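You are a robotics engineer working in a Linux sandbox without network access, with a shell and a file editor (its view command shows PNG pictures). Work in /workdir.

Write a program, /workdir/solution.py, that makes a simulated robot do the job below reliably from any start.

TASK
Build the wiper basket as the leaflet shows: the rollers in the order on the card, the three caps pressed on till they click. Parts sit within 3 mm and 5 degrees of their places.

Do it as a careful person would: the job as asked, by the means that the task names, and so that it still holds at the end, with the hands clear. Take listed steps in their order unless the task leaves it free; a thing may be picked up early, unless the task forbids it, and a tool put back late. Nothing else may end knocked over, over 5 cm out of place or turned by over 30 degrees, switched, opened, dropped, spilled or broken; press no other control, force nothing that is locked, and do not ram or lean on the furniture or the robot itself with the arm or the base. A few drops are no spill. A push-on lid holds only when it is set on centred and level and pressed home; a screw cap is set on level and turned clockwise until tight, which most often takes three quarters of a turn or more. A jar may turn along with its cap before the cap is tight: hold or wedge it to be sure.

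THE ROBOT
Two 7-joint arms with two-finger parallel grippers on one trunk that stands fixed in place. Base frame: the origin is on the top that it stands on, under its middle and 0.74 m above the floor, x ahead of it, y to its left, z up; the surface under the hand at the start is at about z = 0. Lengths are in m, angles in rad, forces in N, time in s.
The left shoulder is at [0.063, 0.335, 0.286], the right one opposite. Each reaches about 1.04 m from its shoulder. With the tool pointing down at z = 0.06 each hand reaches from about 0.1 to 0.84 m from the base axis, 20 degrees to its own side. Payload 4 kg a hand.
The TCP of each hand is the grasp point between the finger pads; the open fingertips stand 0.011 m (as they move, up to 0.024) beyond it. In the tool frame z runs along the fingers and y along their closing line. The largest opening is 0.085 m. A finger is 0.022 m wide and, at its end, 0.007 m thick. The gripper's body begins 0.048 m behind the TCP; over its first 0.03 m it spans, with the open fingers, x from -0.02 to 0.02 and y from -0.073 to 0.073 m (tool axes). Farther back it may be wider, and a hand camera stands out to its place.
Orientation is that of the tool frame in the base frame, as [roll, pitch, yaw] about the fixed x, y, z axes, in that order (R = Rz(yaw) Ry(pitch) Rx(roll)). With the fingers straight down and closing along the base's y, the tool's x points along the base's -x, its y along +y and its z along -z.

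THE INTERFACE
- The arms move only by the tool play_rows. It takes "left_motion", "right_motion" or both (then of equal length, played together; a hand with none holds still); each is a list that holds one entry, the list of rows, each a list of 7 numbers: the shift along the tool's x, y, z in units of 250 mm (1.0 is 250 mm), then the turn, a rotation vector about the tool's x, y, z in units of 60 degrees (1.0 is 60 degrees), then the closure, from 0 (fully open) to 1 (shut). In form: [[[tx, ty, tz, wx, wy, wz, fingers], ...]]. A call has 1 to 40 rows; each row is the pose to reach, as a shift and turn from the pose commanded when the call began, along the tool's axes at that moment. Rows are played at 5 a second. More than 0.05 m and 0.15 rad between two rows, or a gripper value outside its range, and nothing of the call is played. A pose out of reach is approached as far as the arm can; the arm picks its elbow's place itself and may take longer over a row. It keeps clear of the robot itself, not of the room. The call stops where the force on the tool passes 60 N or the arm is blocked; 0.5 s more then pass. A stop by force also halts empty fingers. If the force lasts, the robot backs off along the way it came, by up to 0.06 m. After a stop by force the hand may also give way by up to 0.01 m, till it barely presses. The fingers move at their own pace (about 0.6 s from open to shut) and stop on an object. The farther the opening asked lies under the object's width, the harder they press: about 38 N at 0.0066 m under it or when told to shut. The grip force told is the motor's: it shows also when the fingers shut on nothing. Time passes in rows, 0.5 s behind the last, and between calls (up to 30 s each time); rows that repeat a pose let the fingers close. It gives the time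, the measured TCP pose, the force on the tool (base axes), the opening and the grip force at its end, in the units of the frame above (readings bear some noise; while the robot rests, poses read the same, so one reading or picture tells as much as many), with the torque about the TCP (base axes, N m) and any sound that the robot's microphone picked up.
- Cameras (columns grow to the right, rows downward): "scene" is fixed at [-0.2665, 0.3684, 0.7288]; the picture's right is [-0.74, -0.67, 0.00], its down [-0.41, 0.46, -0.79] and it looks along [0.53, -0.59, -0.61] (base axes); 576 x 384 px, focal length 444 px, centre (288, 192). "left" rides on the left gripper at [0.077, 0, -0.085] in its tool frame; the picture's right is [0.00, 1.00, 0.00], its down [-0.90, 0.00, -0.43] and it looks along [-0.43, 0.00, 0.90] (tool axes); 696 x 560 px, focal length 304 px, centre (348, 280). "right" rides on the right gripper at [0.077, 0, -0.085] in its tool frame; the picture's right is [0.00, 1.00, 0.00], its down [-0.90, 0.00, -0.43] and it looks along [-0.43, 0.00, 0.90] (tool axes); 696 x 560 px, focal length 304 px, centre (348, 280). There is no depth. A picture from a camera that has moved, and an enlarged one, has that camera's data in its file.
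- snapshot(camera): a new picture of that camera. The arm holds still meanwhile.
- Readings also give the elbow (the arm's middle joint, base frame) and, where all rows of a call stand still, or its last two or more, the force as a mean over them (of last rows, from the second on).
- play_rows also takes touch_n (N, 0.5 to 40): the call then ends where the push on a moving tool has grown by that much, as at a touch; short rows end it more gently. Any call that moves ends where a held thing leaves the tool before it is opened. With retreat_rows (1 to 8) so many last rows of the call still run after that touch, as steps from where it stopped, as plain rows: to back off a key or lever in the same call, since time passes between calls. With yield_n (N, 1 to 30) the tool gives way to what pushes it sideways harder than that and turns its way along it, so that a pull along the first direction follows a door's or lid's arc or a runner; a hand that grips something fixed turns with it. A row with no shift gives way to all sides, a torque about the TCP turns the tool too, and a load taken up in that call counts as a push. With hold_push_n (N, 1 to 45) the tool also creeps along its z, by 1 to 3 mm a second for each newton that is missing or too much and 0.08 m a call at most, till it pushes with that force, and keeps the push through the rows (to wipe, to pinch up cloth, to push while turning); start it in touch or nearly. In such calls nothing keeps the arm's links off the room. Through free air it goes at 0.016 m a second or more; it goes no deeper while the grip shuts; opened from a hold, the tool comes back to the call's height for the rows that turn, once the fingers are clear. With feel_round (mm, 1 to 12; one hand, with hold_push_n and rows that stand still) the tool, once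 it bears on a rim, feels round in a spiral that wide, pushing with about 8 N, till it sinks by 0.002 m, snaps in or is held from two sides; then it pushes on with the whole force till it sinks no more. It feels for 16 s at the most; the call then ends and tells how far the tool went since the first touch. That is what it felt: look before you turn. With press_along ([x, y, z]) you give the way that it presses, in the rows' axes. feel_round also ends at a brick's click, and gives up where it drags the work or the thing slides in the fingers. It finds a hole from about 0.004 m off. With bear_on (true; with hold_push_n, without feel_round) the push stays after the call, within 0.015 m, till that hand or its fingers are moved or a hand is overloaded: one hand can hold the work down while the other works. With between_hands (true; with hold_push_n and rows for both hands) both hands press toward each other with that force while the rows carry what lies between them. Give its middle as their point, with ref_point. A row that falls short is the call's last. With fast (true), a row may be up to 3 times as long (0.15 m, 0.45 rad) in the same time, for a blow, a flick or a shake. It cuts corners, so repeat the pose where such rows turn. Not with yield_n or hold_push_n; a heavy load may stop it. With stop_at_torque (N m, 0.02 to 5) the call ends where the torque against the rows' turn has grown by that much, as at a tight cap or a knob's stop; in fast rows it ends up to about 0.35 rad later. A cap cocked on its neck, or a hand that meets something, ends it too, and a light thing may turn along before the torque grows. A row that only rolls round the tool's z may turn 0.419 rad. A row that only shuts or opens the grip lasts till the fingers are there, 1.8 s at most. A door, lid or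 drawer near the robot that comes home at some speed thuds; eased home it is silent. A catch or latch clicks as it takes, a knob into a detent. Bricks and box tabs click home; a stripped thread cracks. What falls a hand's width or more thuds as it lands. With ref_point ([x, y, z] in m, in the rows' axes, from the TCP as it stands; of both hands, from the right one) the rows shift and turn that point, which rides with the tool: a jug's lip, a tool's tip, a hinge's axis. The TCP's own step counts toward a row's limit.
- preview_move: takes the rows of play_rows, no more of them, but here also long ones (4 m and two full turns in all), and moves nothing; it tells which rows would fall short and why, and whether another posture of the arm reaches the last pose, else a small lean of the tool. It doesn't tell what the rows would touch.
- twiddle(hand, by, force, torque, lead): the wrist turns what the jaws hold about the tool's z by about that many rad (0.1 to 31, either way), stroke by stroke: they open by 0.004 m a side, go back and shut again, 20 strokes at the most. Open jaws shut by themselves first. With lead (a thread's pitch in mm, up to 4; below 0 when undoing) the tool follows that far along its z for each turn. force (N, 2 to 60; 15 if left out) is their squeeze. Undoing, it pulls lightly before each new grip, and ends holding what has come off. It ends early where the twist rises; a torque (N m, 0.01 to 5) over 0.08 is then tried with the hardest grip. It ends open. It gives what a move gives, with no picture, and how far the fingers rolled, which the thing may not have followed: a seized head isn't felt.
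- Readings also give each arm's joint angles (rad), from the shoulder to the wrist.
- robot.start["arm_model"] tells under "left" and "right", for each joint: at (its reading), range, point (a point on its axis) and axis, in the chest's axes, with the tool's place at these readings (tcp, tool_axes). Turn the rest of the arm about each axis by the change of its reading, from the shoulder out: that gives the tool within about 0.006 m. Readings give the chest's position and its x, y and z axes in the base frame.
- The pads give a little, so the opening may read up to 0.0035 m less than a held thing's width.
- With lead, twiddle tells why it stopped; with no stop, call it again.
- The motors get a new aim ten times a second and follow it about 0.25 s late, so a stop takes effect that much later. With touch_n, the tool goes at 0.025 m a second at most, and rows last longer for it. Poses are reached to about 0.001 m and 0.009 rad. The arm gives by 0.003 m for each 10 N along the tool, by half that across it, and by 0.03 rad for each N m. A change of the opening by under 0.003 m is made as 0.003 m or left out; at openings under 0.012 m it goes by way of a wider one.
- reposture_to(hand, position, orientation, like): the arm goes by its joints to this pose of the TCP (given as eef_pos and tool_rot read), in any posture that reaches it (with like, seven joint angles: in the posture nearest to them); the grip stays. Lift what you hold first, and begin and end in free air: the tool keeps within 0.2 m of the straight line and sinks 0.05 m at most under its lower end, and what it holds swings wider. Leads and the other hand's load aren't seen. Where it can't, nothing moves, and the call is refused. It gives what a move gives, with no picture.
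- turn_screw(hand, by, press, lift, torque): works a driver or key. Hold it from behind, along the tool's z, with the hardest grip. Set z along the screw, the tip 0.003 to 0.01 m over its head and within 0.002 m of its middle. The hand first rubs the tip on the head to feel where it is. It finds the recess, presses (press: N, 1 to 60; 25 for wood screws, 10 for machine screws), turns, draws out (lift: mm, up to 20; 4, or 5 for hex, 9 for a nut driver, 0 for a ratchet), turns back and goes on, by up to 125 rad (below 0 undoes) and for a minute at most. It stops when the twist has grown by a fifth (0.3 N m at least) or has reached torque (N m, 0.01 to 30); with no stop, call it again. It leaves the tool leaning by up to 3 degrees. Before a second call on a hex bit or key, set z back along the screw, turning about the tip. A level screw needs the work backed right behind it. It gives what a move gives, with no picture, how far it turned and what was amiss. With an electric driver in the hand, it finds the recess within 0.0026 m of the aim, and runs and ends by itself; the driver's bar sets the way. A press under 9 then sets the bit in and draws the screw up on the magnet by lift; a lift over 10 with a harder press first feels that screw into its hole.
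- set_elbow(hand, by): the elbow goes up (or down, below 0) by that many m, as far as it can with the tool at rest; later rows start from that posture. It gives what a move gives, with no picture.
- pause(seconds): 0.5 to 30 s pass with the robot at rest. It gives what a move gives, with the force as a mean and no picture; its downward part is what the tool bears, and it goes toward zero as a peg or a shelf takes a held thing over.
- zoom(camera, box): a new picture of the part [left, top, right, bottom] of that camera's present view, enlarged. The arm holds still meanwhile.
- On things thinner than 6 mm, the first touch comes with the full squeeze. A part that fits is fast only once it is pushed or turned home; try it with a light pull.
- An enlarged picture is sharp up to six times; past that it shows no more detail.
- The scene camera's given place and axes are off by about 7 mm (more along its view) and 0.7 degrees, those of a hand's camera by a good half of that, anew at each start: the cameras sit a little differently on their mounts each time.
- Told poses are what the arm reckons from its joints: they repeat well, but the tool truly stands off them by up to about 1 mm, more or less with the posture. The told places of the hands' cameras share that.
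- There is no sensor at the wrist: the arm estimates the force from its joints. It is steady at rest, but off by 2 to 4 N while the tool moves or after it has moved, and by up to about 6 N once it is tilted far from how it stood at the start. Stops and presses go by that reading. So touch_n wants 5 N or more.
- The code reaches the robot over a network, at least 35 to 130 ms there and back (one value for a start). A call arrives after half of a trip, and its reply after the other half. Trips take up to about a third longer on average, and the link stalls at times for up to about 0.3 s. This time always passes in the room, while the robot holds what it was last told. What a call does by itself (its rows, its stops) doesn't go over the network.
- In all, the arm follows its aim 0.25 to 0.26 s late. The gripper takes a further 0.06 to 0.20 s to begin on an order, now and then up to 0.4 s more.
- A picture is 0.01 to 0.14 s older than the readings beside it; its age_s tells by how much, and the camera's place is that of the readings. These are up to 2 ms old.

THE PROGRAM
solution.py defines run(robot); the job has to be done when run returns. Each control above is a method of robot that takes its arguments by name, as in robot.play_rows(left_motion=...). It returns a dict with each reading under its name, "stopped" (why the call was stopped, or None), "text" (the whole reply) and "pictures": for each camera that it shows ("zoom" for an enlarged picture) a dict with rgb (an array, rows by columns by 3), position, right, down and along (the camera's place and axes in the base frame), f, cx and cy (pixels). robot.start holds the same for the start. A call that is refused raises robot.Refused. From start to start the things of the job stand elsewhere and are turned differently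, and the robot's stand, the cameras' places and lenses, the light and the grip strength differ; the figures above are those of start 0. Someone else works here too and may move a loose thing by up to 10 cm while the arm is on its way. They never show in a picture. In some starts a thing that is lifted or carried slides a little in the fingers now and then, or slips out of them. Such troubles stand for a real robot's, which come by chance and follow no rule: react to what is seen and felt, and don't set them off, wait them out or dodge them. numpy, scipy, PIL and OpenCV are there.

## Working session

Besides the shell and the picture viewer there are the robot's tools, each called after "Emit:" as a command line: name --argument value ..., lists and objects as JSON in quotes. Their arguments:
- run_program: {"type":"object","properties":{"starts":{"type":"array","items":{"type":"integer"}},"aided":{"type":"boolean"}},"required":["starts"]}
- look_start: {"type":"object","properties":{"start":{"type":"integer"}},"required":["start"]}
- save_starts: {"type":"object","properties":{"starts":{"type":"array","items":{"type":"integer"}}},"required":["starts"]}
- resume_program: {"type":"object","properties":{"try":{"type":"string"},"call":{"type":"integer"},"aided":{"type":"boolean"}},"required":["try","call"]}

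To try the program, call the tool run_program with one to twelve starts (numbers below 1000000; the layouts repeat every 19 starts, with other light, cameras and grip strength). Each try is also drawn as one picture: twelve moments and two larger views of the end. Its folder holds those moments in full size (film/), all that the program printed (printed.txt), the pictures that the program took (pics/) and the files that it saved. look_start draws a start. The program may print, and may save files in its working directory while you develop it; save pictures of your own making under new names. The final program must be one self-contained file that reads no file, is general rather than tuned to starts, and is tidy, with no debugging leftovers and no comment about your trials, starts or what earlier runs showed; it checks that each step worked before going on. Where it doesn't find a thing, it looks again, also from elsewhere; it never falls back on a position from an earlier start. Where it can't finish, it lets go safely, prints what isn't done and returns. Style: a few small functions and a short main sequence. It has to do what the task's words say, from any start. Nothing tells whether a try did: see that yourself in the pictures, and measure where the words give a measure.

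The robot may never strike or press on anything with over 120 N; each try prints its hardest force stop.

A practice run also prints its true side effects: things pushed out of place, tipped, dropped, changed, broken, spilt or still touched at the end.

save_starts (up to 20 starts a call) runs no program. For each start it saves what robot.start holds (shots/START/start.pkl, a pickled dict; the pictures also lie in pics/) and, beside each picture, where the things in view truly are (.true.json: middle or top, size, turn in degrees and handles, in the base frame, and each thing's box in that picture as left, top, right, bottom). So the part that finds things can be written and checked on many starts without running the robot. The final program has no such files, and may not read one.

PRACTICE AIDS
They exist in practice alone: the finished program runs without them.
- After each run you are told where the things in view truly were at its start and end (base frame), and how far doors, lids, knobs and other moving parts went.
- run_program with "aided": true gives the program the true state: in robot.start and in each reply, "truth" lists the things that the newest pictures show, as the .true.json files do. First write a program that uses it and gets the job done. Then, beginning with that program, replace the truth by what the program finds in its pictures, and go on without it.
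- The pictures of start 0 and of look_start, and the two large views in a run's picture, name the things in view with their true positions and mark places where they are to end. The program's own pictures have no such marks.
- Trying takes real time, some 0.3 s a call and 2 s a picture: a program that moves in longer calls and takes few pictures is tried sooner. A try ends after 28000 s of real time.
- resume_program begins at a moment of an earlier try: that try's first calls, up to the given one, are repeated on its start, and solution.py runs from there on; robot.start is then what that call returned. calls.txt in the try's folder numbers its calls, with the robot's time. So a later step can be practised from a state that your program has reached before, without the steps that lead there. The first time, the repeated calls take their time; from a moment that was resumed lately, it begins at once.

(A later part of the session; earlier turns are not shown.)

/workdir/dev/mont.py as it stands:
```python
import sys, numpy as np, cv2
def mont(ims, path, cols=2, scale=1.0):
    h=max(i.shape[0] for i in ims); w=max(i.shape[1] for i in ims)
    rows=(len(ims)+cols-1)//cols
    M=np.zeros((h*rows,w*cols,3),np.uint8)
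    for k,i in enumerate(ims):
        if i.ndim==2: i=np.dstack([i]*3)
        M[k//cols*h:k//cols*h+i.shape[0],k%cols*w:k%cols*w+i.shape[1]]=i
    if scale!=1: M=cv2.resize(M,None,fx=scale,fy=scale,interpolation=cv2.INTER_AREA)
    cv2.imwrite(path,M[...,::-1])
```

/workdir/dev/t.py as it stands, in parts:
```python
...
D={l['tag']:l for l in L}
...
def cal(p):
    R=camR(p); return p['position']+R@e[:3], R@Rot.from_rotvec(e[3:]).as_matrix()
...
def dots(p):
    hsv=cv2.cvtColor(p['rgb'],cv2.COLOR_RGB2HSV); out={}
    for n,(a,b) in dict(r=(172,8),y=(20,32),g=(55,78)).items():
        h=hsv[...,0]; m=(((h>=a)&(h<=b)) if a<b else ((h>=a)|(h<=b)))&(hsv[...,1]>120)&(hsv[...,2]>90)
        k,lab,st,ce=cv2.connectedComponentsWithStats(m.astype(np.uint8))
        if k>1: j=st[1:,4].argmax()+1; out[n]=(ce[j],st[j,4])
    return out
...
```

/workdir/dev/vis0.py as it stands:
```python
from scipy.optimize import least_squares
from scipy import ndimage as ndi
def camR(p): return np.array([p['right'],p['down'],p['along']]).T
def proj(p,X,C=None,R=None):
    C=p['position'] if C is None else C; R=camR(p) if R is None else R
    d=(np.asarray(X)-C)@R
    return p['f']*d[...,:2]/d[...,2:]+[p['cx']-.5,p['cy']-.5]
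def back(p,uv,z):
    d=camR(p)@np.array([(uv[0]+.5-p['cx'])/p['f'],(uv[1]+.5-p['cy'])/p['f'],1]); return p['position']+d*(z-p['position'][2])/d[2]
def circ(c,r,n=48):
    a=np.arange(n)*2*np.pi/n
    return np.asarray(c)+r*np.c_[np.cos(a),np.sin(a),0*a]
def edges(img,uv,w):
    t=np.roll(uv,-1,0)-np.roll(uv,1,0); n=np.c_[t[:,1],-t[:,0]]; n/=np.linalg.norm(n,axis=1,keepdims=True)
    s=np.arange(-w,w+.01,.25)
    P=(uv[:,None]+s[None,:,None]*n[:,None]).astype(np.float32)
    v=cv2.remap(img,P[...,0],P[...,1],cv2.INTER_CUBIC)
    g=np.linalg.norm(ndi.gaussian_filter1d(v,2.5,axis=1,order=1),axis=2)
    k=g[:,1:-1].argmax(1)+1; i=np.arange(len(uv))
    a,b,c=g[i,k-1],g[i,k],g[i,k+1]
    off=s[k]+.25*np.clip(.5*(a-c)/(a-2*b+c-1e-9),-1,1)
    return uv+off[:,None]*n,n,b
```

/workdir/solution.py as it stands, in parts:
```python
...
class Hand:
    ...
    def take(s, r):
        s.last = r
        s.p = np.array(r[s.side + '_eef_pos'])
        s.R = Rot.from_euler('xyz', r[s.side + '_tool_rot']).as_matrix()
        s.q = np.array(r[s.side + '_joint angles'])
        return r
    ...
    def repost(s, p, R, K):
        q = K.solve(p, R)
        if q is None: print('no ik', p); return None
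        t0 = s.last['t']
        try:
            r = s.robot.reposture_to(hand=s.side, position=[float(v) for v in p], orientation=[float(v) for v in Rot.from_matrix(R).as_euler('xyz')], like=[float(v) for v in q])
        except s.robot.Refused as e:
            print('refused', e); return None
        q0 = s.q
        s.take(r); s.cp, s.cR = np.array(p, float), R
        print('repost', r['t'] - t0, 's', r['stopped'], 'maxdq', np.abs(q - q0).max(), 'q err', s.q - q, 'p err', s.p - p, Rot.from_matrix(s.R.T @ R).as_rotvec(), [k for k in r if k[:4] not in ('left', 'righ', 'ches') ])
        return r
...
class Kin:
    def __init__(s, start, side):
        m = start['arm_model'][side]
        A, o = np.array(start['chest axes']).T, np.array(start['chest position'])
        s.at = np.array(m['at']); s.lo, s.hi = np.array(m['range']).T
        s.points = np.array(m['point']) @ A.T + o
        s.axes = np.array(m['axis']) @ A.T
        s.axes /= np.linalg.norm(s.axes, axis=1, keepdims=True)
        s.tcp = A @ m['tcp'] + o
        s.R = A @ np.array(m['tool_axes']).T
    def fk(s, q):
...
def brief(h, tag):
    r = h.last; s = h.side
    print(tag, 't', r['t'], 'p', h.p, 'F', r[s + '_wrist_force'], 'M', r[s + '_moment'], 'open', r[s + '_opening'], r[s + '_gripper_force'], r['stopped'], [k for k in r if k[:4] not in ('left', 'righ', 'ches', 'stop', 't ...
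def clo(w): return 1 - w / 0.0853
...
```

View /workdir/v/a.png

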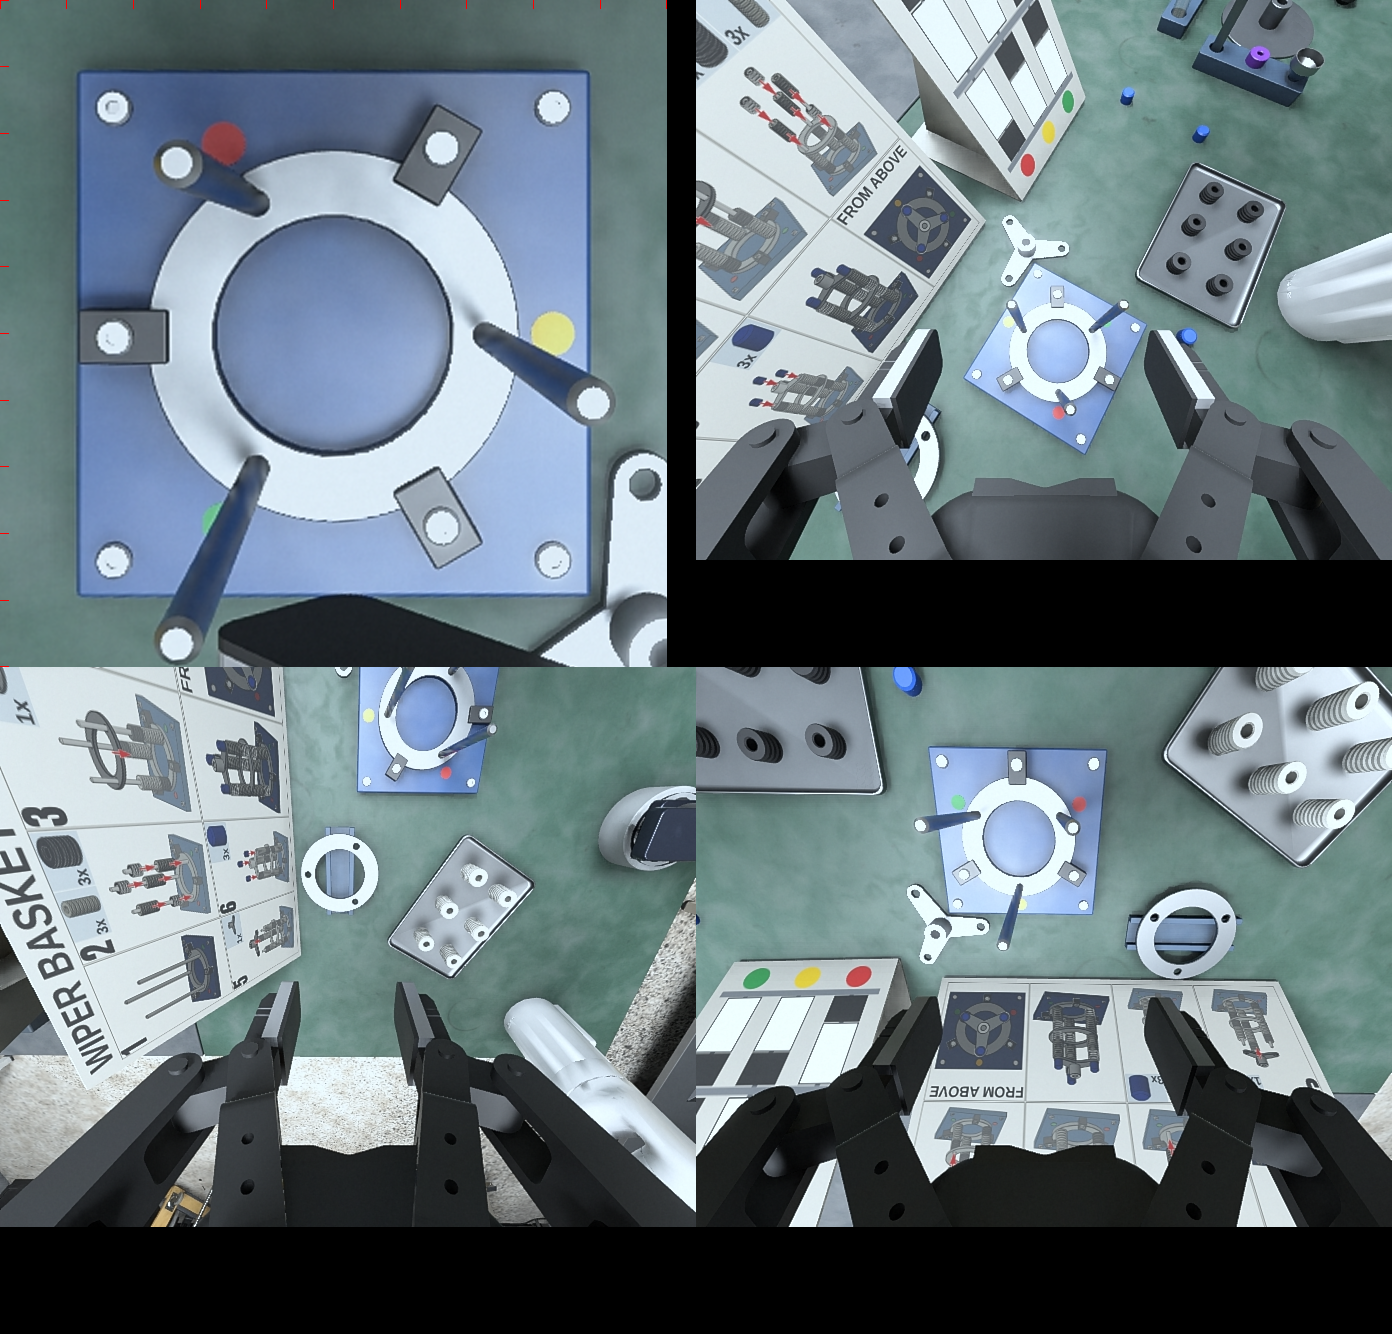

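```bash
cd /workdir/dev; cat >> t.py <<'E'
print()
P={}
for n in 'ryg':
    obs=[(D[t]['pic'],dots(D[t]['pic'])[n][0]) for t in ['base-60','base0','basev180']]
    r=least_squares(lambda X: np.concatenate([proj(p,X,*cal(p))-u for p,u in obs]),[.5,-.3,.03]); print(n,r.x,r.fun); P[n]=r.x
st=pickle.load(open('../shots/0/start.pkl','rb'))
side=(P['g']-P['r']); side/=np.linalg.norm(side); side[2]=0; backd=np.cross([0,0,1],side)
ims=[]
def plane(p,C,lean,o=P['y'],w=.11):
    up=np.array([0,0,np.cos(lean)])+backd*np.sin(lean)
    a,b=np.meshgrid(np.arange(-w,w,.0005),np.arange(.30,-.04,-.0005))
    uv=proj(p,o+a[...,None]*side+b[...,None]*up,*C).astype(np.float32)
    im=cv2.remap(p['rgb'],uv[...,0],uv[...,1],cv2.INTER_CUBIC)
    for k in range(0,680,40): cv2.line(im,(0,k),(15,k),(255,0,0))
    for k in range(20,440,40): cv2.line(im,(k,0),(k,15),(255,0,0))
    return im
for lean in (32,35):
  for p,C in [(D['base-60']['pic'],cal(D['base-60']['pic'])),(D['base0']['pic'],cal(D['base0']['pic'])),(st['pictures']['right'],(None,None)),(st['pictures']['scene'],(None,None))]:
    ims.append(plane(p,C,np.radians(lean)))
mont(ims,'../v/a.png',4,.9)
for uv in [(104,200),(456,233)]: print(back(D['base0']['pic'],(uv[0],230),0))
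E
time python3 t.py | tail -5
```

```text
r [ 0.4611 -0.3084  0.0276] [ 0.0477 -0.2052 -0.2244  0.1701 -0.074   0.1118]
y [ 0.4626 -0.3669  0.0289] [ 0.126  -0.1768 -0.2555  0.1028 -0.0999  0.1165]
g [ 0.465  -0.4267  0.0288] [ 0.0659 -0.2204 -0.2951  0.2101 -0.1481  0.1707]
[0.4772 0.1962 0.    ]
[ 0.4771 -0.2271  0.    ]
real	0m1.587s
user	0m1.619s
sys	0m0.290s
```

View /workdir/v/a.png

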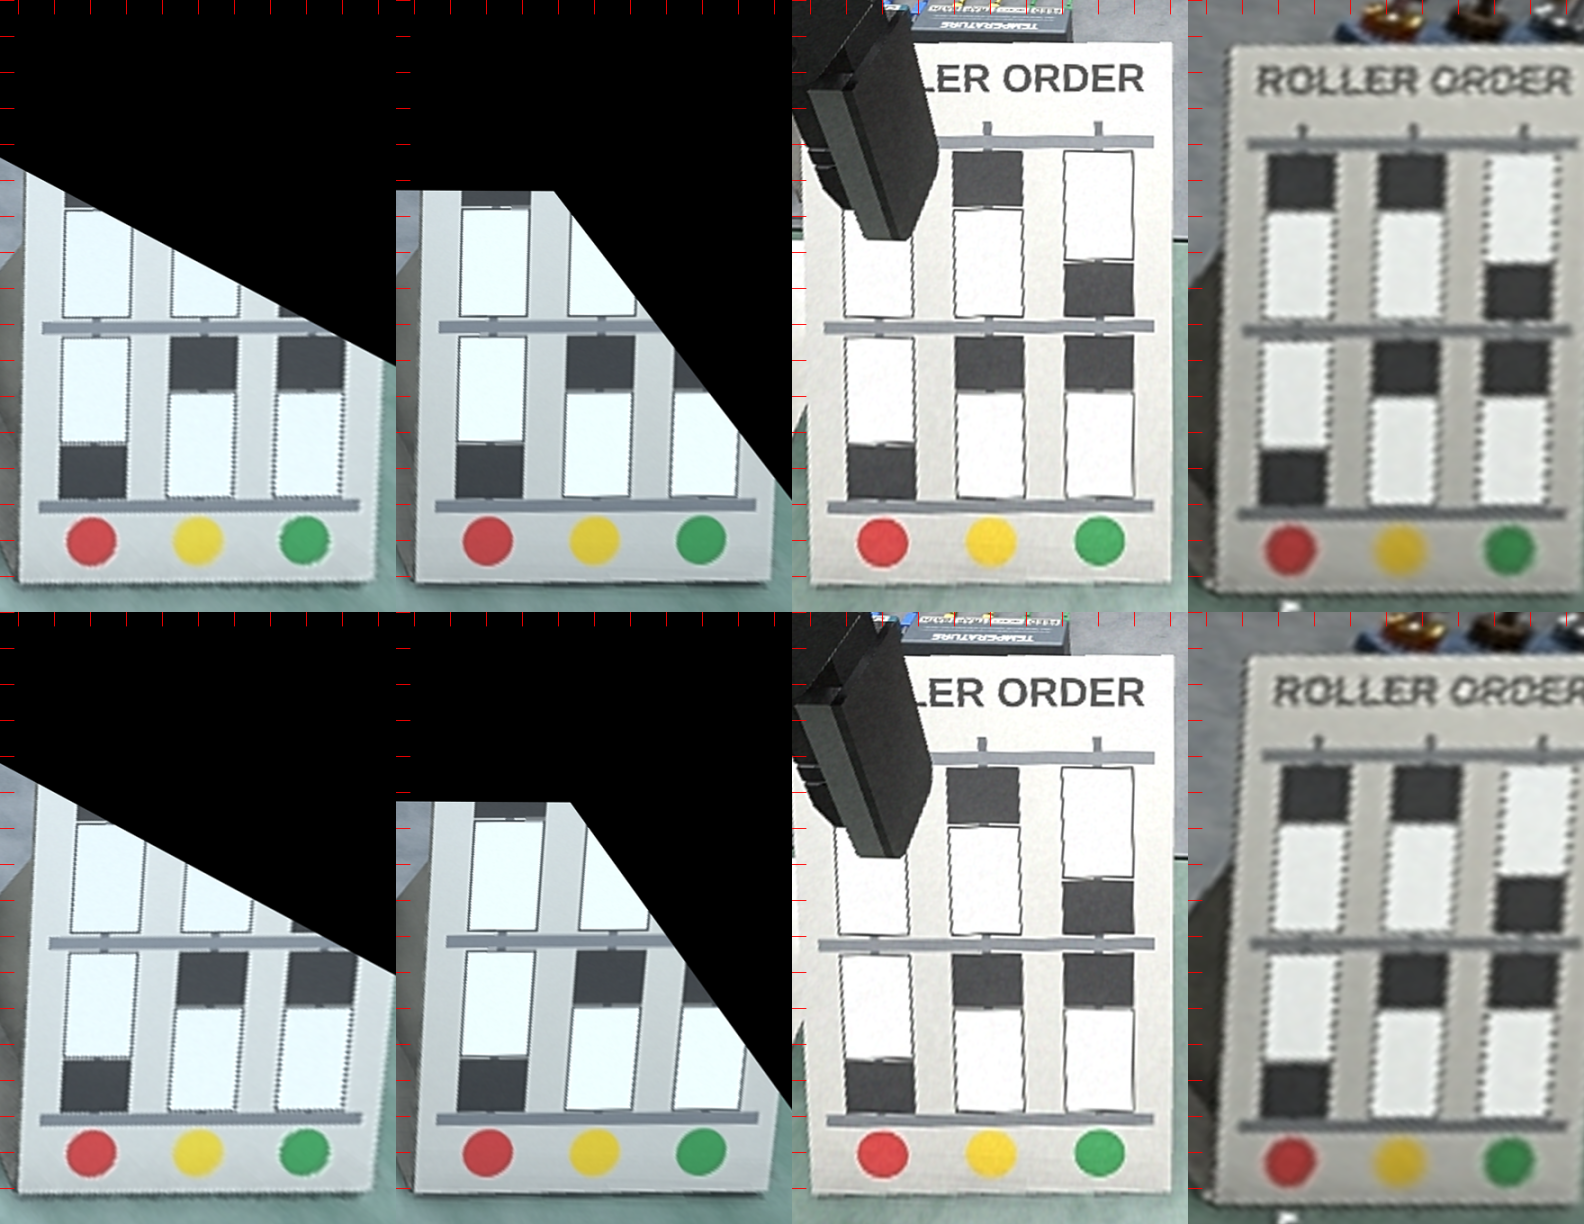

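```bash
mkdir -p /workdir/dev/src && cd /workdir/dev && cat > src/a_head.py <<'E'
"""Builds the wiper basket: lower rollers, middle ring, upper rollers, spider, caps.

Poses are 4 x 4 matrices in the base frame. A part's own frame lies in the middle of its foot, z up.
"""
from dataclasses import dataclass
from functools import cached_property

import cv2
import numpy as np
from numpy import pi, radians
from numpy.linalg import inv, norm
from scipy.optimize import least_squares
from scipy.spatial.transform import Rotation

ROD_CIRCLE, ROD_TOP, FIRST_SEAT = 0.045, 0.1645, 0.020
THIRDS = radians([0, 120, 240])
LEAN = radians(40)       # at this lean of the hand its camera looks straight down on the pinch
PINCH = 0.012            # from the TCP to the spot of the pads that holds a part
FULL_OPENING = 0.0853
TRAVEL_HEIGHT = 0.26     # a held part clears the rods when the TCP is this high
CARD_LEAN = radians(30)


class Trouble(Exception):
    """A step did not work out."""


# ---------------------------------------------------------------- geometry

def pose(position=(0, 0, 0), rotvec=(0, 0, 0)):
    """One pose or a stack of them."""
    position, turn = np.asarray(position, float), Rotation.from_rotvec(rotvec).as_matrix()
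    T = np.zeros(np.broadcast_shapes(position.shape[:-1], turn.shape[:-2]) + (4, 4))
    T[..., :3, :3], T[..., :3, 3], T[..., 3, 3] = turn, position, 1
    return T


def spun(yaw, position=(0, 0, 0)):
    return pose(position, np.multiply.outer(yaw, [0, 0, 1.0]))


def raised(T, height):
    return pose([0, 0, height]) @ T


def place(T):
    return T[..., :3, 3]


def yaw_of(T):
    return np.arctan2(T[..., 1, 0], T[..., 0, 0])


def rotvec_of(T):
    return Rotation.from_matrix(T[..., :3, :3]).as_rotvec()


def carry(T, points):
    return points @ np.swapaxes(T[..., :3, :3], -1, -2) + T[..., None, :3, 3]


def polar(radius, angle, z=0.0):
    return np.stack(np.broadcast_arrays(radius * np.cos(angle), radius * np.sin(angle), z), -1)


def leaning(lean):
    """The tool with its pinch at the origin and its fingers leaning toward +x, camera uppermost."""
    return pose(rotvec=[0, -lean, 0]) @ pose(rotvec=[pi, 0, 0]) @ pose([0, 0, -PINCH])


def circle(radius, z, centre=(0, 0, 0), count=32):
    """A piece of outline: pairs of points that lie close together on an edge."""
    angle = np.linspace(0, 2 * pi, count, endpoint=False)
    return np.stack([polar(radius, angle, z), polar(radius, angle + 0.01, z)], 1) + centre


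def line(a, b, count=12):
    share = np.linspace(0, 1, count)[:, None, None] + [[0], [0.01]]
    return a + share * np.subtract(b, a)


def threefold(*pieces):
    return np.concatenate([carry(spun(angle), np.concatenate(pieces)) for angle in THIRDS])


def hand_blocks(opening):
    """The hand as convex blocks in the tool frame, each given by two rectangles (x0, x1, y0, y1, z)."""
    y, tip = opening / 2, 0.0245 - 1.85 * opening ** 2
    finger = [[(-.011, .011, y, y + .007, tip), (-.011, .011, y, y + .017, tip - .036)],
              [(-.015, .015, y, y + .024, tip - .036), (-.02, .02, .006, .064 + .1 * y, -.07)]]
    other = [[(x0, x1, -y0, -y1, z) for x0, x1, y0, y1, z in block] for block in finger]
    body = [[(-.018, .018, -.03, .03, -.048), (-.038, .038, -.045, .045, -.1)],
            [(-.056, -.03, -.02, .02, -.08), (-.056, -.03, -.02, .02, -.122)],
            [(-.04, .04, -.04, .04, -.1), (-.047, .047, -.047, .047, -.35)],
            [(.064, .1, -.016, .016, -.086), (.04, .104, -.016, .016, -.122)],
            [(.04, .095, -.048, .048, -.138), (.04, .095, -.048, .048, -.165)]]
    return np.array([[[[(r[i], r[j], r[4]) for i in (0, 1)] for j in (2, 3)] for r in block]
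                     for block in finger + other + body])


def hand_points(opening, spacing=0.009):
    """Points spread over the faces of the hand's blocks."""
    points = []
    for block in hand_blocks(opening):
        shares = [np.linspace(0, 1, min(12, 2 + int(norm(np.diff(block, axis=k), axis=-1).max() / spacing)))
                  for k in range(3)]
        grid = np.einsum('ai,bj,ck,ijkd->abcd', *[np.c_[1 - s, s] for s in shares], block)
        grid[1:-1, 1:-1, 1:-1] = np.nan
        points.append(grid[np.isfinite(grid[..., 0])])
    return np.concatenate(points)

E
cat > src/c_view.py <<'E'

# ---------------------------------------------------------------- pictures

def edge_field(rgb, blur=0.7):
    """Per pixel the edge's strength (0 to 1) times the cosine and sine of twice its normal's angle."""
    smooth = cv2.GaussianBlur(rgb, (0, 0), blur)
    gx, gy = cv2.Scharr(smooth, -1, 1, 0) / 32, cv2.Scharr(smooth, -1, 0, 1) / 32
    field = np.dstack([(gx * gx - gy * gy).mean(2), (2 * gx * gy).mean(2)])
    size = np.sqrt(norm(field, axis=2, keepdims=True)) + 1e-3
    return field / (size * (size + 8))


def sample(image, pixels):
    flat = pixels.reshape(-1, pixels.shape[-2], 2).astype(np.float32)
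    return cv2.remap(image, flat, None, cv2.INTER_LINEAR).reshape(pixels.shape[:-1] + image.shape[2:])


class View:
    """A picture together with the pose of its camera."""

    def __init__(self, picture, correction=np.eye(4)):
        self.rgb = picture['rgb'].astype(np.float32)
        self.told = pose(picture['position'])
        self.told[:3, :3] = np.array([picture[axis] for axis in ('right', 'down', 'along')]).T
        self.camera = self.told @ correction
        self.f, self.centre = picture['f'], np.array([picture['cx'], picture['cy']]) - 0.5
        self.clear = np.ones(self.rgb.shape[:2], np.float32)

    def project(self, points):
        local = (points - place(self.camera)) @ self.camera[:3, :3]
        return self.f * local[..., :2] / np.maximum(local[..., 2:], 1e-3) + self.centre

    def at_height(self, pixels, z):
        rays = np.c_[(pixels - self.centre) / self.f, np.ones(len(pixels))] @ self.camera[:3, :3].T
        return place(self.camera) + rays * (z - self.camera[2, 3]) / np.minimum(rays[:, 2:], -1e-3)

    def hide(self, corners):
        """Marks what a convex body covers."""
        hull = cv2.convexHull(self.project(corners.reshape(-1, 3)).round().astype(np.int32))
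        cv2.fillConvexPoly(self.clear, hull, 0)

    def shows(self, points):
        return sample(self.clear, self.project(points))

    def colours(self, points):
        return sample(self.rgb, self.project(points))

    @cached_property
    def edges(self):
        return edge_field(self.rgb)

    def match(self, outline, poses):
        """How well the unhidden outline lies on the picture's edges (-1 to 1), for each pose."""
        pixels, ahead = (self.project(carry(poses, outline[:, k])) for k in (0, 1))
        dx, dy = np.moveaxis(ahead - pixels, -1, 0)
        edge, weight = sample(self.edges, pixels), sample(self.clear, pixels)
        agreement = (edge[..., 0] * (dy * dy - dx * dx) - edge[..., 1] * 2 * dx * dy) / (dx * dx + dy * dy + 1e-18)
        return (agreement * weight).sum(-1) / np.maximum(weight.sum(-1), 0.35 * len(outline))

    def fit(self, outline, guess, shift, depth=0.0, yaw=0.0, tilt=0.0, rounds=18):
        """The best pose near the guess, and its match. The arguments tell how unsure the guess is."""
        middle = carry(guess, outline[:, 0]).mean(0)
        ray = middle - place(self.camera)
        axes = np.array([[shift, 0, 0], [0, shift, 0], depth * ray / norm(ray)])

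        def moved(x):
            return pose(middle + x[..., :3] @ axes, x[..., 3:] * [tilt, tilt, yaw]) @ pose(-middle) @ guess

        random, mean, root = np.random.default_rng(0), np.zeros(6), np.eye(6)
        for _ in range(rounds):
            trials = mean + random.normal(size=(300, 6)) @ root
            merit = self.match(outline, moved(trials)) - 0.002 * (trials ** 2).sum(1)
            best = trials[np.argsort(merit)[-30:]]
            root = np.linalg.cholesky((best - mean).T @ (best - mean) / len(best) + 1e-9 * np.eye(6)).T
            mean = best.mean(0)
        return moved(mean), float(self.match(outline, moved(mean)))

E
cat > src/d_arm.py <<'E'

# ---------------------------------------------------------------- arms

class Chain:
    """The kinematics of one arm, for many postures at once."""

    def __init__(self, start, side):
        model, chest = start['arm_model'][side], pose(start['chest position'])
        chest[:3, :3] = np.array(start['chest axes']).T
        self.rest, (self.low, self.high) = np.array(model['at']), np.array(model['range']).T
        self.points, self.axes = carry(chest, np.array(model['point'])), np.array(model['axis']) @ chest[:3, :3].T
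        self.tool = pose(model['tcp'])
        self.tool[:3, :3] = np.array(model['tool_axes']).T
        self.tool = chest @ self.tool
        self.foot, self.shoulder = self.points[0] * [1, 1, 0], self.points[1]

    def forward(self, q):
        """The tool's pose, and each joint's point and axis."""
        T, points, axes = pose(np.zeros((len(q), 3))), [], []
        for angle, point, axis in zip((q - self.rest).T, self.points, self.axes):
            points.append(T[:, :3, :3] @ point + place(T))
            axes.append(T[:, :3, :3] @ axis)
            T = T @ pose(point, np.outer(angle, axis)) @ pose(-point)
        return T @ self.tool, np.stack(points, 1), np.stack(axes, 1)

    def crowding(self, q):
        """How far each joint is into the last half radian of its range."""
        return np.maximum(q - self.high + 0.5, 0) + np.minimum(q - self.low - 0.5, 0)

    def inverse(self, goals, q, steps=25, ease=0.0):
        """Postures near q that reach the goals, and whether they do. Ease draws them off the joints' ends."""
        for step in range(steps):
            T, points, axes = self.forward(q)
            error = np.c_[place(goals) - place(T), 0.3 * rotvec_of(goals @ inv(T))]
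            Jt = np.concatenate([np.cross(axes, place(T)[:, None] - points), 0.3 * axes], 2)
            wish = -ease * (step < steps - 8) * (3 * self.crowding(q) + q * [0, 0, 1, 0, 0, 0, 0])
            left = error - np.einsum('nji,nj->ni', Jt, wish)
            change = wish + (Jt @ np.linalg.solve(Jt.swapaxes(1, 2) @ Jt + 1e-4 * np.eye(6), left[..., None]))[..., 0]
            change /= np.maximum(1, abs(change).max(1, keepdims=True) / 0.3)
            q = np.clip(q + change, self.low + 0.06, self.high - 0.06)
        return q, norm(error, axis=1) < 1e-3

    def solve(self, goals, wrist):
        """Elbow-up postures for the goals, with the wrist bent to the given side (1 or -1)."""
        reach = place(goals) - 0.31 * goals[:, :3, 2] - self.shoulder
        q = np.tile([0, 0.6, 0, 1.5, 0, 0, 0.0], (len(goals), 1))
        q[:, 0] = np.arctan2(reach[:, 1], reach[:, 0]) * self.axes[0, 2]
        T, _, axes = self.forward(q)
        wrist_axes = np.stack([np.cross(axes[:, 5], axes[:, 4]), axes[:, 5], axes[:, 4]], 2)
        turn = wrist_axes.swapaxes(1, 2) @ (goals @ inv(T))[:, :3, :3] @ wrist_axes
        angles = Rotation.from_matrix(turn).as_euler('ZYZ')
        flipped = (angles * [1, -1, 1] + [2 * pi, pi, 2 * pi]) % (2 * pi) - pi
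        q[:, 4:] = np.where(wrist[:, None] > 0, angles, flipped)
        return self.inverse(goals, q, 45, ease=0.15)

    def awkwardness(self, q):
        straight = np.maximum(0.45 - abs(q[:, 5]), 0)
        return 6 * (self.crowding(q) ** 2).sum(1) + q[:, 2] ** 2 + 0.1 * q[:, 4] ** 2 + 12 * straight ** 2


class Arm:
    """One arm with its gripper and camera."""

    def __init__(self, robot, side):
        self.robot, self.side, self.chain = robot, side, Chain(robot.start, side)
        self.correction = np.eye(4)      # from the camera's told pose to its true one
        self.base = None                 # the basket's base, as this arm has measured it
        self.closure = 0.0
        self.read(robot.start)

    def read(self, reply):
        turn = Rotation.from_euler('xyz', reply[self.side + '_tool_rot'])
        self.tool = pose(reply[self.side + '_eef_pos'], turn.as_rotvec())
        self.joints = np.array(reply[self.side + '_joint angles'])
        self.opening = reply[self.side + '_opening']
        self.force = np.array(reply[self.side + '_wrist_force'])
        return reply

    def rows(self, goals, step=0.035):
        """Rows that lead through the goals in straight lines and rest at the last."""
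        rows, last = [], np.zeros(6)
        for goal in goals:
            change = inv(self.tool) @ goal
            end = np.r_[place(change), rotvec_of(change)]
            count = 1 + int(max(norm((end - last)[:3]) / step, norm((end - last)[3:]) / 0.12))
            rows += list(np.linspace(last, end, count + 1)[1:])
            last = end
        units = np.repeat([0.25, pi / 3], 3)
        return {self.side + '_motion': [[[*map(float, row / units), self.closure] for row in rows + rows[-1:]]]}

    def move(self, *goals, step=0.035, **options):
        return self.read(self.robot.play_rows(**self.rows(goals, step), **options))

    def can_move(self, *goals):
        return 'fall short' not in self.robot.preview_move(**self.rows(goals))['text']

    def settle(self, goal):
        """Comes to rest at the goal as exactly as the arm can."""
        for _ in range(4):
            self.move(goal, step=0.02)
            miss = inv(self.tool) @ goal
            if norm(place(miss)) < 0.0004 and norm(rotvec_of(miss)) < 0.006:
                break

    def grip(self, opening):
        self.closure = float(np.clip(1 - opening / FULL_OPENING, 0, 1))
        return self.move(self.tool)

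    def rise(self):
        """Goes up to the travel height, away from the arm's own column."""
        if self.tool[2, 3] < TRAVEL_HEIGHT - 0.01:
            self.move(raised(self.tool, min(0.06, TRAVEL_HEIGHT - self.tool[2, 3])), self.above(self.tool))

    def above(self, T):
        out = (place(T) - self.chain.foot) * [1, 1, 0]
        return pose(out * max(0, 0.25 / norm(out) - 1) + [0, 0, max(0, TRAVEL_HEIGHT - T[2, 3])]) @ T

    def travel(self, posture):
        """Goes to a posture by the joints, in hops that keep the travel height."""
        self.rise()
        for hop in (1.3, 0.6, 0.3):
            count = 1 + int(abs(posture - self.joints).max() / hop)
            q = np.linspace(self.joints, posture, count + 1)[1:]
            vias = self.chain.forward(q)[0]
            vias[:-1, 2, 3] = np.maximum(vias[:-1, 2, 3], TRAVEL_HEIGHT + 0.03)
            q = self.chain.inverse(vias, q)[0]
            try:
                for via, like in zip(self.chain.forward(q)[0], q):
                    self.read(self.robot.reposture_to(
                        hand=self.side, position=place(via).tolist(), like=like.tolist(),
                        orientation=Rotation.from_matrix(via[:3, :3]).as_euler('xyz').tolist()))
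                if norm(place(self.tool) - place(vias[-1])) < 0.01:
                    return
            except self.robot.Refused:
                continue
        raise Trouble(f'the {self.side} arm finds no way')

    def park(self):
        """Turns the arm out to its own side."""
        out = np.sign(self.chain.foot[1]) * self.chain.axes[0, 2] * 1.35
        posture = np.array([out, 0.05, 0, 1.45, 0, 1.6, self.joints[6].clip(-2.5, 2.5)])
        if abs(posture - self.joints).max() > 0.3:
            self.travel(posture)

    def view(self, picture=None):
        view = View(picture or self.robot.snapshot(camera=self.side)['pictures'][self.side], self.correction)
        for block in hand_blocks(self.opening)[:5]:
            view.hide(carry(self.tool, block))
        return view

E
cat > wrap.py <<'E'

import pickle as _pk, time as _tm, traceback as _tb
class _Log:
    def __init__(s, robot):
        s._r, s.start, s.Refused, s.log = robot, robot.start, robot.Refused, []
        s.log.append(('start', {}, s._strip(robot.start), 0))
    def _strip(s, r):
        r = dict(r)
        if r.get('pictures'):
            r['pictures'] = {k: {**p, 'rgb': cv2.imencode('.png', p['rgb'])[1].tobytes()} for k, p in r['pictures'].items()}
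        return r
    def __getattr__(s, name):
        def call(**kw):
            t = _tm.time()
            try: r = getattr(s._r, name)(**kw)
            except s.Refused as e:
                s.log.append((name, kw, str(e), _tm.time() - t)); print(f'  [{len(s.log) - 1}] refused', name, e); raise
            s.log.append((name, kw, s._strip(r), _tm.time() - t))
            if r.get('stopped') or r.get('heard'): print(f'  [{len(s.log) - 1}]', name, r.get('t'), r.get('heard', ''), str(r.get('stopped'))[:170])
            return r
        return call
_run = run
def run(robot):
    global _ROBOT
    _ROBOT = r = _Log(robot); t = _tm.time()
    try: _run(r)
    except Exception: _tb.print_exc(file=__import__('sys').stdout)
    _pk.dump(r.log, open('log.pkl', 'wb'))
    print('real', round(_tm.time() - t), 'in calls', round(sum(l[3] for l in r.log)), 'pics', sum(l[0] in ('snapshot', 'zoom') for l in r.log))
def note(*a):
    print(f'[{len(_ROBOT.log) - 1}]', *[np.round(x, 4) if isinstance(x, (np.ndarray, float, np.floating)) else x for x in a])
np.set_printoptions(suppress=True, linewidth=200)
E
cat > e4.py <<'E'
def run(robot):
    arms = [Arm(robot, s) for s in ('left', 'right')]
    for a in arms: a.park()
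    robot.snapshot(camera='scene')
    for a in arms:
        sg = np.sign(a.chain.foot[1])
        for y in (0.5, 0.2, -0.1):
            yaws = radians(np.arange(-30, 31, 15)); 
            goals = spun(yaws, [0.26, sg * y, 0.36]) @ leaning(radians(13))
            q, ok = a.chain.solve(goals, np.ones(len(goals)))
            c = a.chain.awkwardness(q) + 100 * ~ok + abs(yaws)
            a.travel(q[c.argmin()]); a.view()
        a.park()
E
cat src/a_head.py src/c_view.py src/d_arm.py e4.py wrap.py > ../solution.py
cat > t.py <<'E'
import pickle,time
exec(open('../solution.py').read())
st=pickle.load(open('../shots/0/start.pkl','rb'))
for side in ('left','right'):
    K=Chain(st,side); yaws=radians(np.arange(-180,180,30))
    g=spun(yaws,[.31,-.095,.2])@leaning(LEAN); t=time.time()
    for w in (1,-1):
        q,ok=K.solve(g,w*np.ones(len(g))); print(np.c_[np.degrees(yaws),q,ok,K.awkwardness(q)].round(2)[ok])
    print(time.time()-t)
    print(K.forward(np.array([[np.sign(K.foot[1])*K.axes[0,2]*1.35, 0.05, 0, 1.45, 0, 1.6,0]]))[0].round(3))
print(len(hand_points(.034)))
E
python3 t.py
```

```text
[[-180.      0.7     0.9    -0.1     1.02   -0.4     1.74    2.39    1.      0.27]
 [-150.      0.64    0.69    0.      1.43   -0.64    1.39    2.22    1.      0.04]
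 [-120.      0.6     0.49   -0.      1.82   -0.88    0.98    2.05    1.      0.08]
 [ -90.      0.7     0.31   -0.02    2.13   -1.22    0.53    1.9     1.      0.21]
 [ -60.      0.99    0.23   -0.04    2.26    0.03   -0.04   -0.01    1.      2.3 ]
 [ -30.      1.35    0.31    0.      2.13    1.24    0.52   -1.89    1.      0.22]
 [   0.      1.47    0.48    0.      1.83    0.89    0.97   -2.04    1.      0.08]
 [  30.      1.44    0.68    0.      1.44    0.65    1.37   -2.21    1.      0.04]
 [  60.      1.37    0.88    0.1     1.03    0.41    1.73   -2.38    1.      0.24]]
[[-180.      0.76    0.89    0.04    1.02    2.66   -1.77   -0.7     1.      1.09]
 [-150.      0.64    0.69    0.      1.43    2.5    -1.39   -0.92    1.      0.62]
 [-120.      0.61    0.49   -0.      1.82    2.27   -0.98   -1.09    1.      0.51]
 [ -90.      0.7     0.31   -0.02    2.13    1.92   -0.54   -1.25    1.      0.42]
 [ -60.      1.1     0.23    0.08    2.26   -2.55    0.05    2.56    1.      2.87]
 [ -30.      1.35    0.31    0.      2.14   -1.9    -0.52    1.25    1.      0.43]
 [   0.      1.47    0.48    0.      1.83   -2.25   -0.97    1.1     1.      0.51]
 [  30.      1.44    0.68    0.      1.44   -2.49   -1.37    0.93    1.      0.62]
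 [  60.      1.32    0.89   -0.04    1.03   -2.65   -1.76    0.71    1.      1.04]]
0.046326637268066406
[[[ 0.219  0.976  0.009  0.138]
  [ 0.975 -0.219  0.041  0.669]
  [ 0.042 -0.    -0.999  0.419]
  [ 0.     0.     0.     1.   ]]]
[[-180.      0.36    0.66   -0.18    1.51   -0.23    1.59    2.67    1.      0.13]
 [-150.      0.45    0.75   -0.4     1.38    0.07    1.73    2.81    1.      0.78]
 [-120.      1.07    0.72    0.37    1.41   -0.02    1.72   -2.79    1.      0.67]
 [ -90.      1.15    0.63    0.15    1.55    0.27    1.57   -2.65    1.      0.09]
 [ -60.      1.23    0.5     0.      1.79    0.52    1.38   -2.52    1.      0.03]
 [ -30.      1.36    0.34   -0.      2.09    0.75    1.11   -2.37    1.      0.08]
 [   0.      1.36    0.14   -0.02    2.39    1.07    0.81   -2.23    1.      0.88]
 [  90.      0.08    0.16   -0.03    2.36   -1.02    0.84    2.25    1.      0.74]
 [ 120.      0.15    0.36   -0.      2.05   -0.72    1.14    2.39    1.      0.05]
 [ 150.      0.3     0.52   -0.      1.76   -0.5     1.41    2.54    1.      0.02]]
[[-180.      0.59    0.65    0.18    1.52    2.78   -1.65   -0.3     1.      1.17]
 [-150.      0.86    0.72    0.34    1.4     2.92   -1.76    0.04    1.      2.06]
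 [-120.      0.68    0.74   -0.33    1.39   -2.9    -1.76   -0.      1.      1.92]
 [ -90.      0.95    0.64   -0.17    1.54   -2.76   -1.62    0.34    1.      1.07]
 [ -60.      1.2     0.51   -0.05    1.79   -2.6    -1.39    0.6     1.      0.7 ]
 [ -30.      1.36    0.34   -0.      2.09   -2.39   -1.11    0.77    1.      0.59]
 [   0.      1.36    0.14   -0.02    2.39   -2.07   -0.81    0.91    1.      1.2 ]
 [  90.      0.08    0.16   -0.03    2.35    2.12   -0.84   -0.89    1.      1.08]
 [ 120.      0.15    0.36   -0.      2.05    2.42   -1.14   -0.76    1.      0.59]
 [ 150.      0.34    0.52    0.07    1.76    2.62   -1.42   -0.57    1.      0.72]]
0.04361391067504883
[[[ 0.219 -0.976  0.009  0.138]
  [-0.975 -0.219 -0.041 -0.669]
  [ 0.042 -0.    -0.999  0.419]
  [ 0.     0.     0.     1.   ]]]
2414
```

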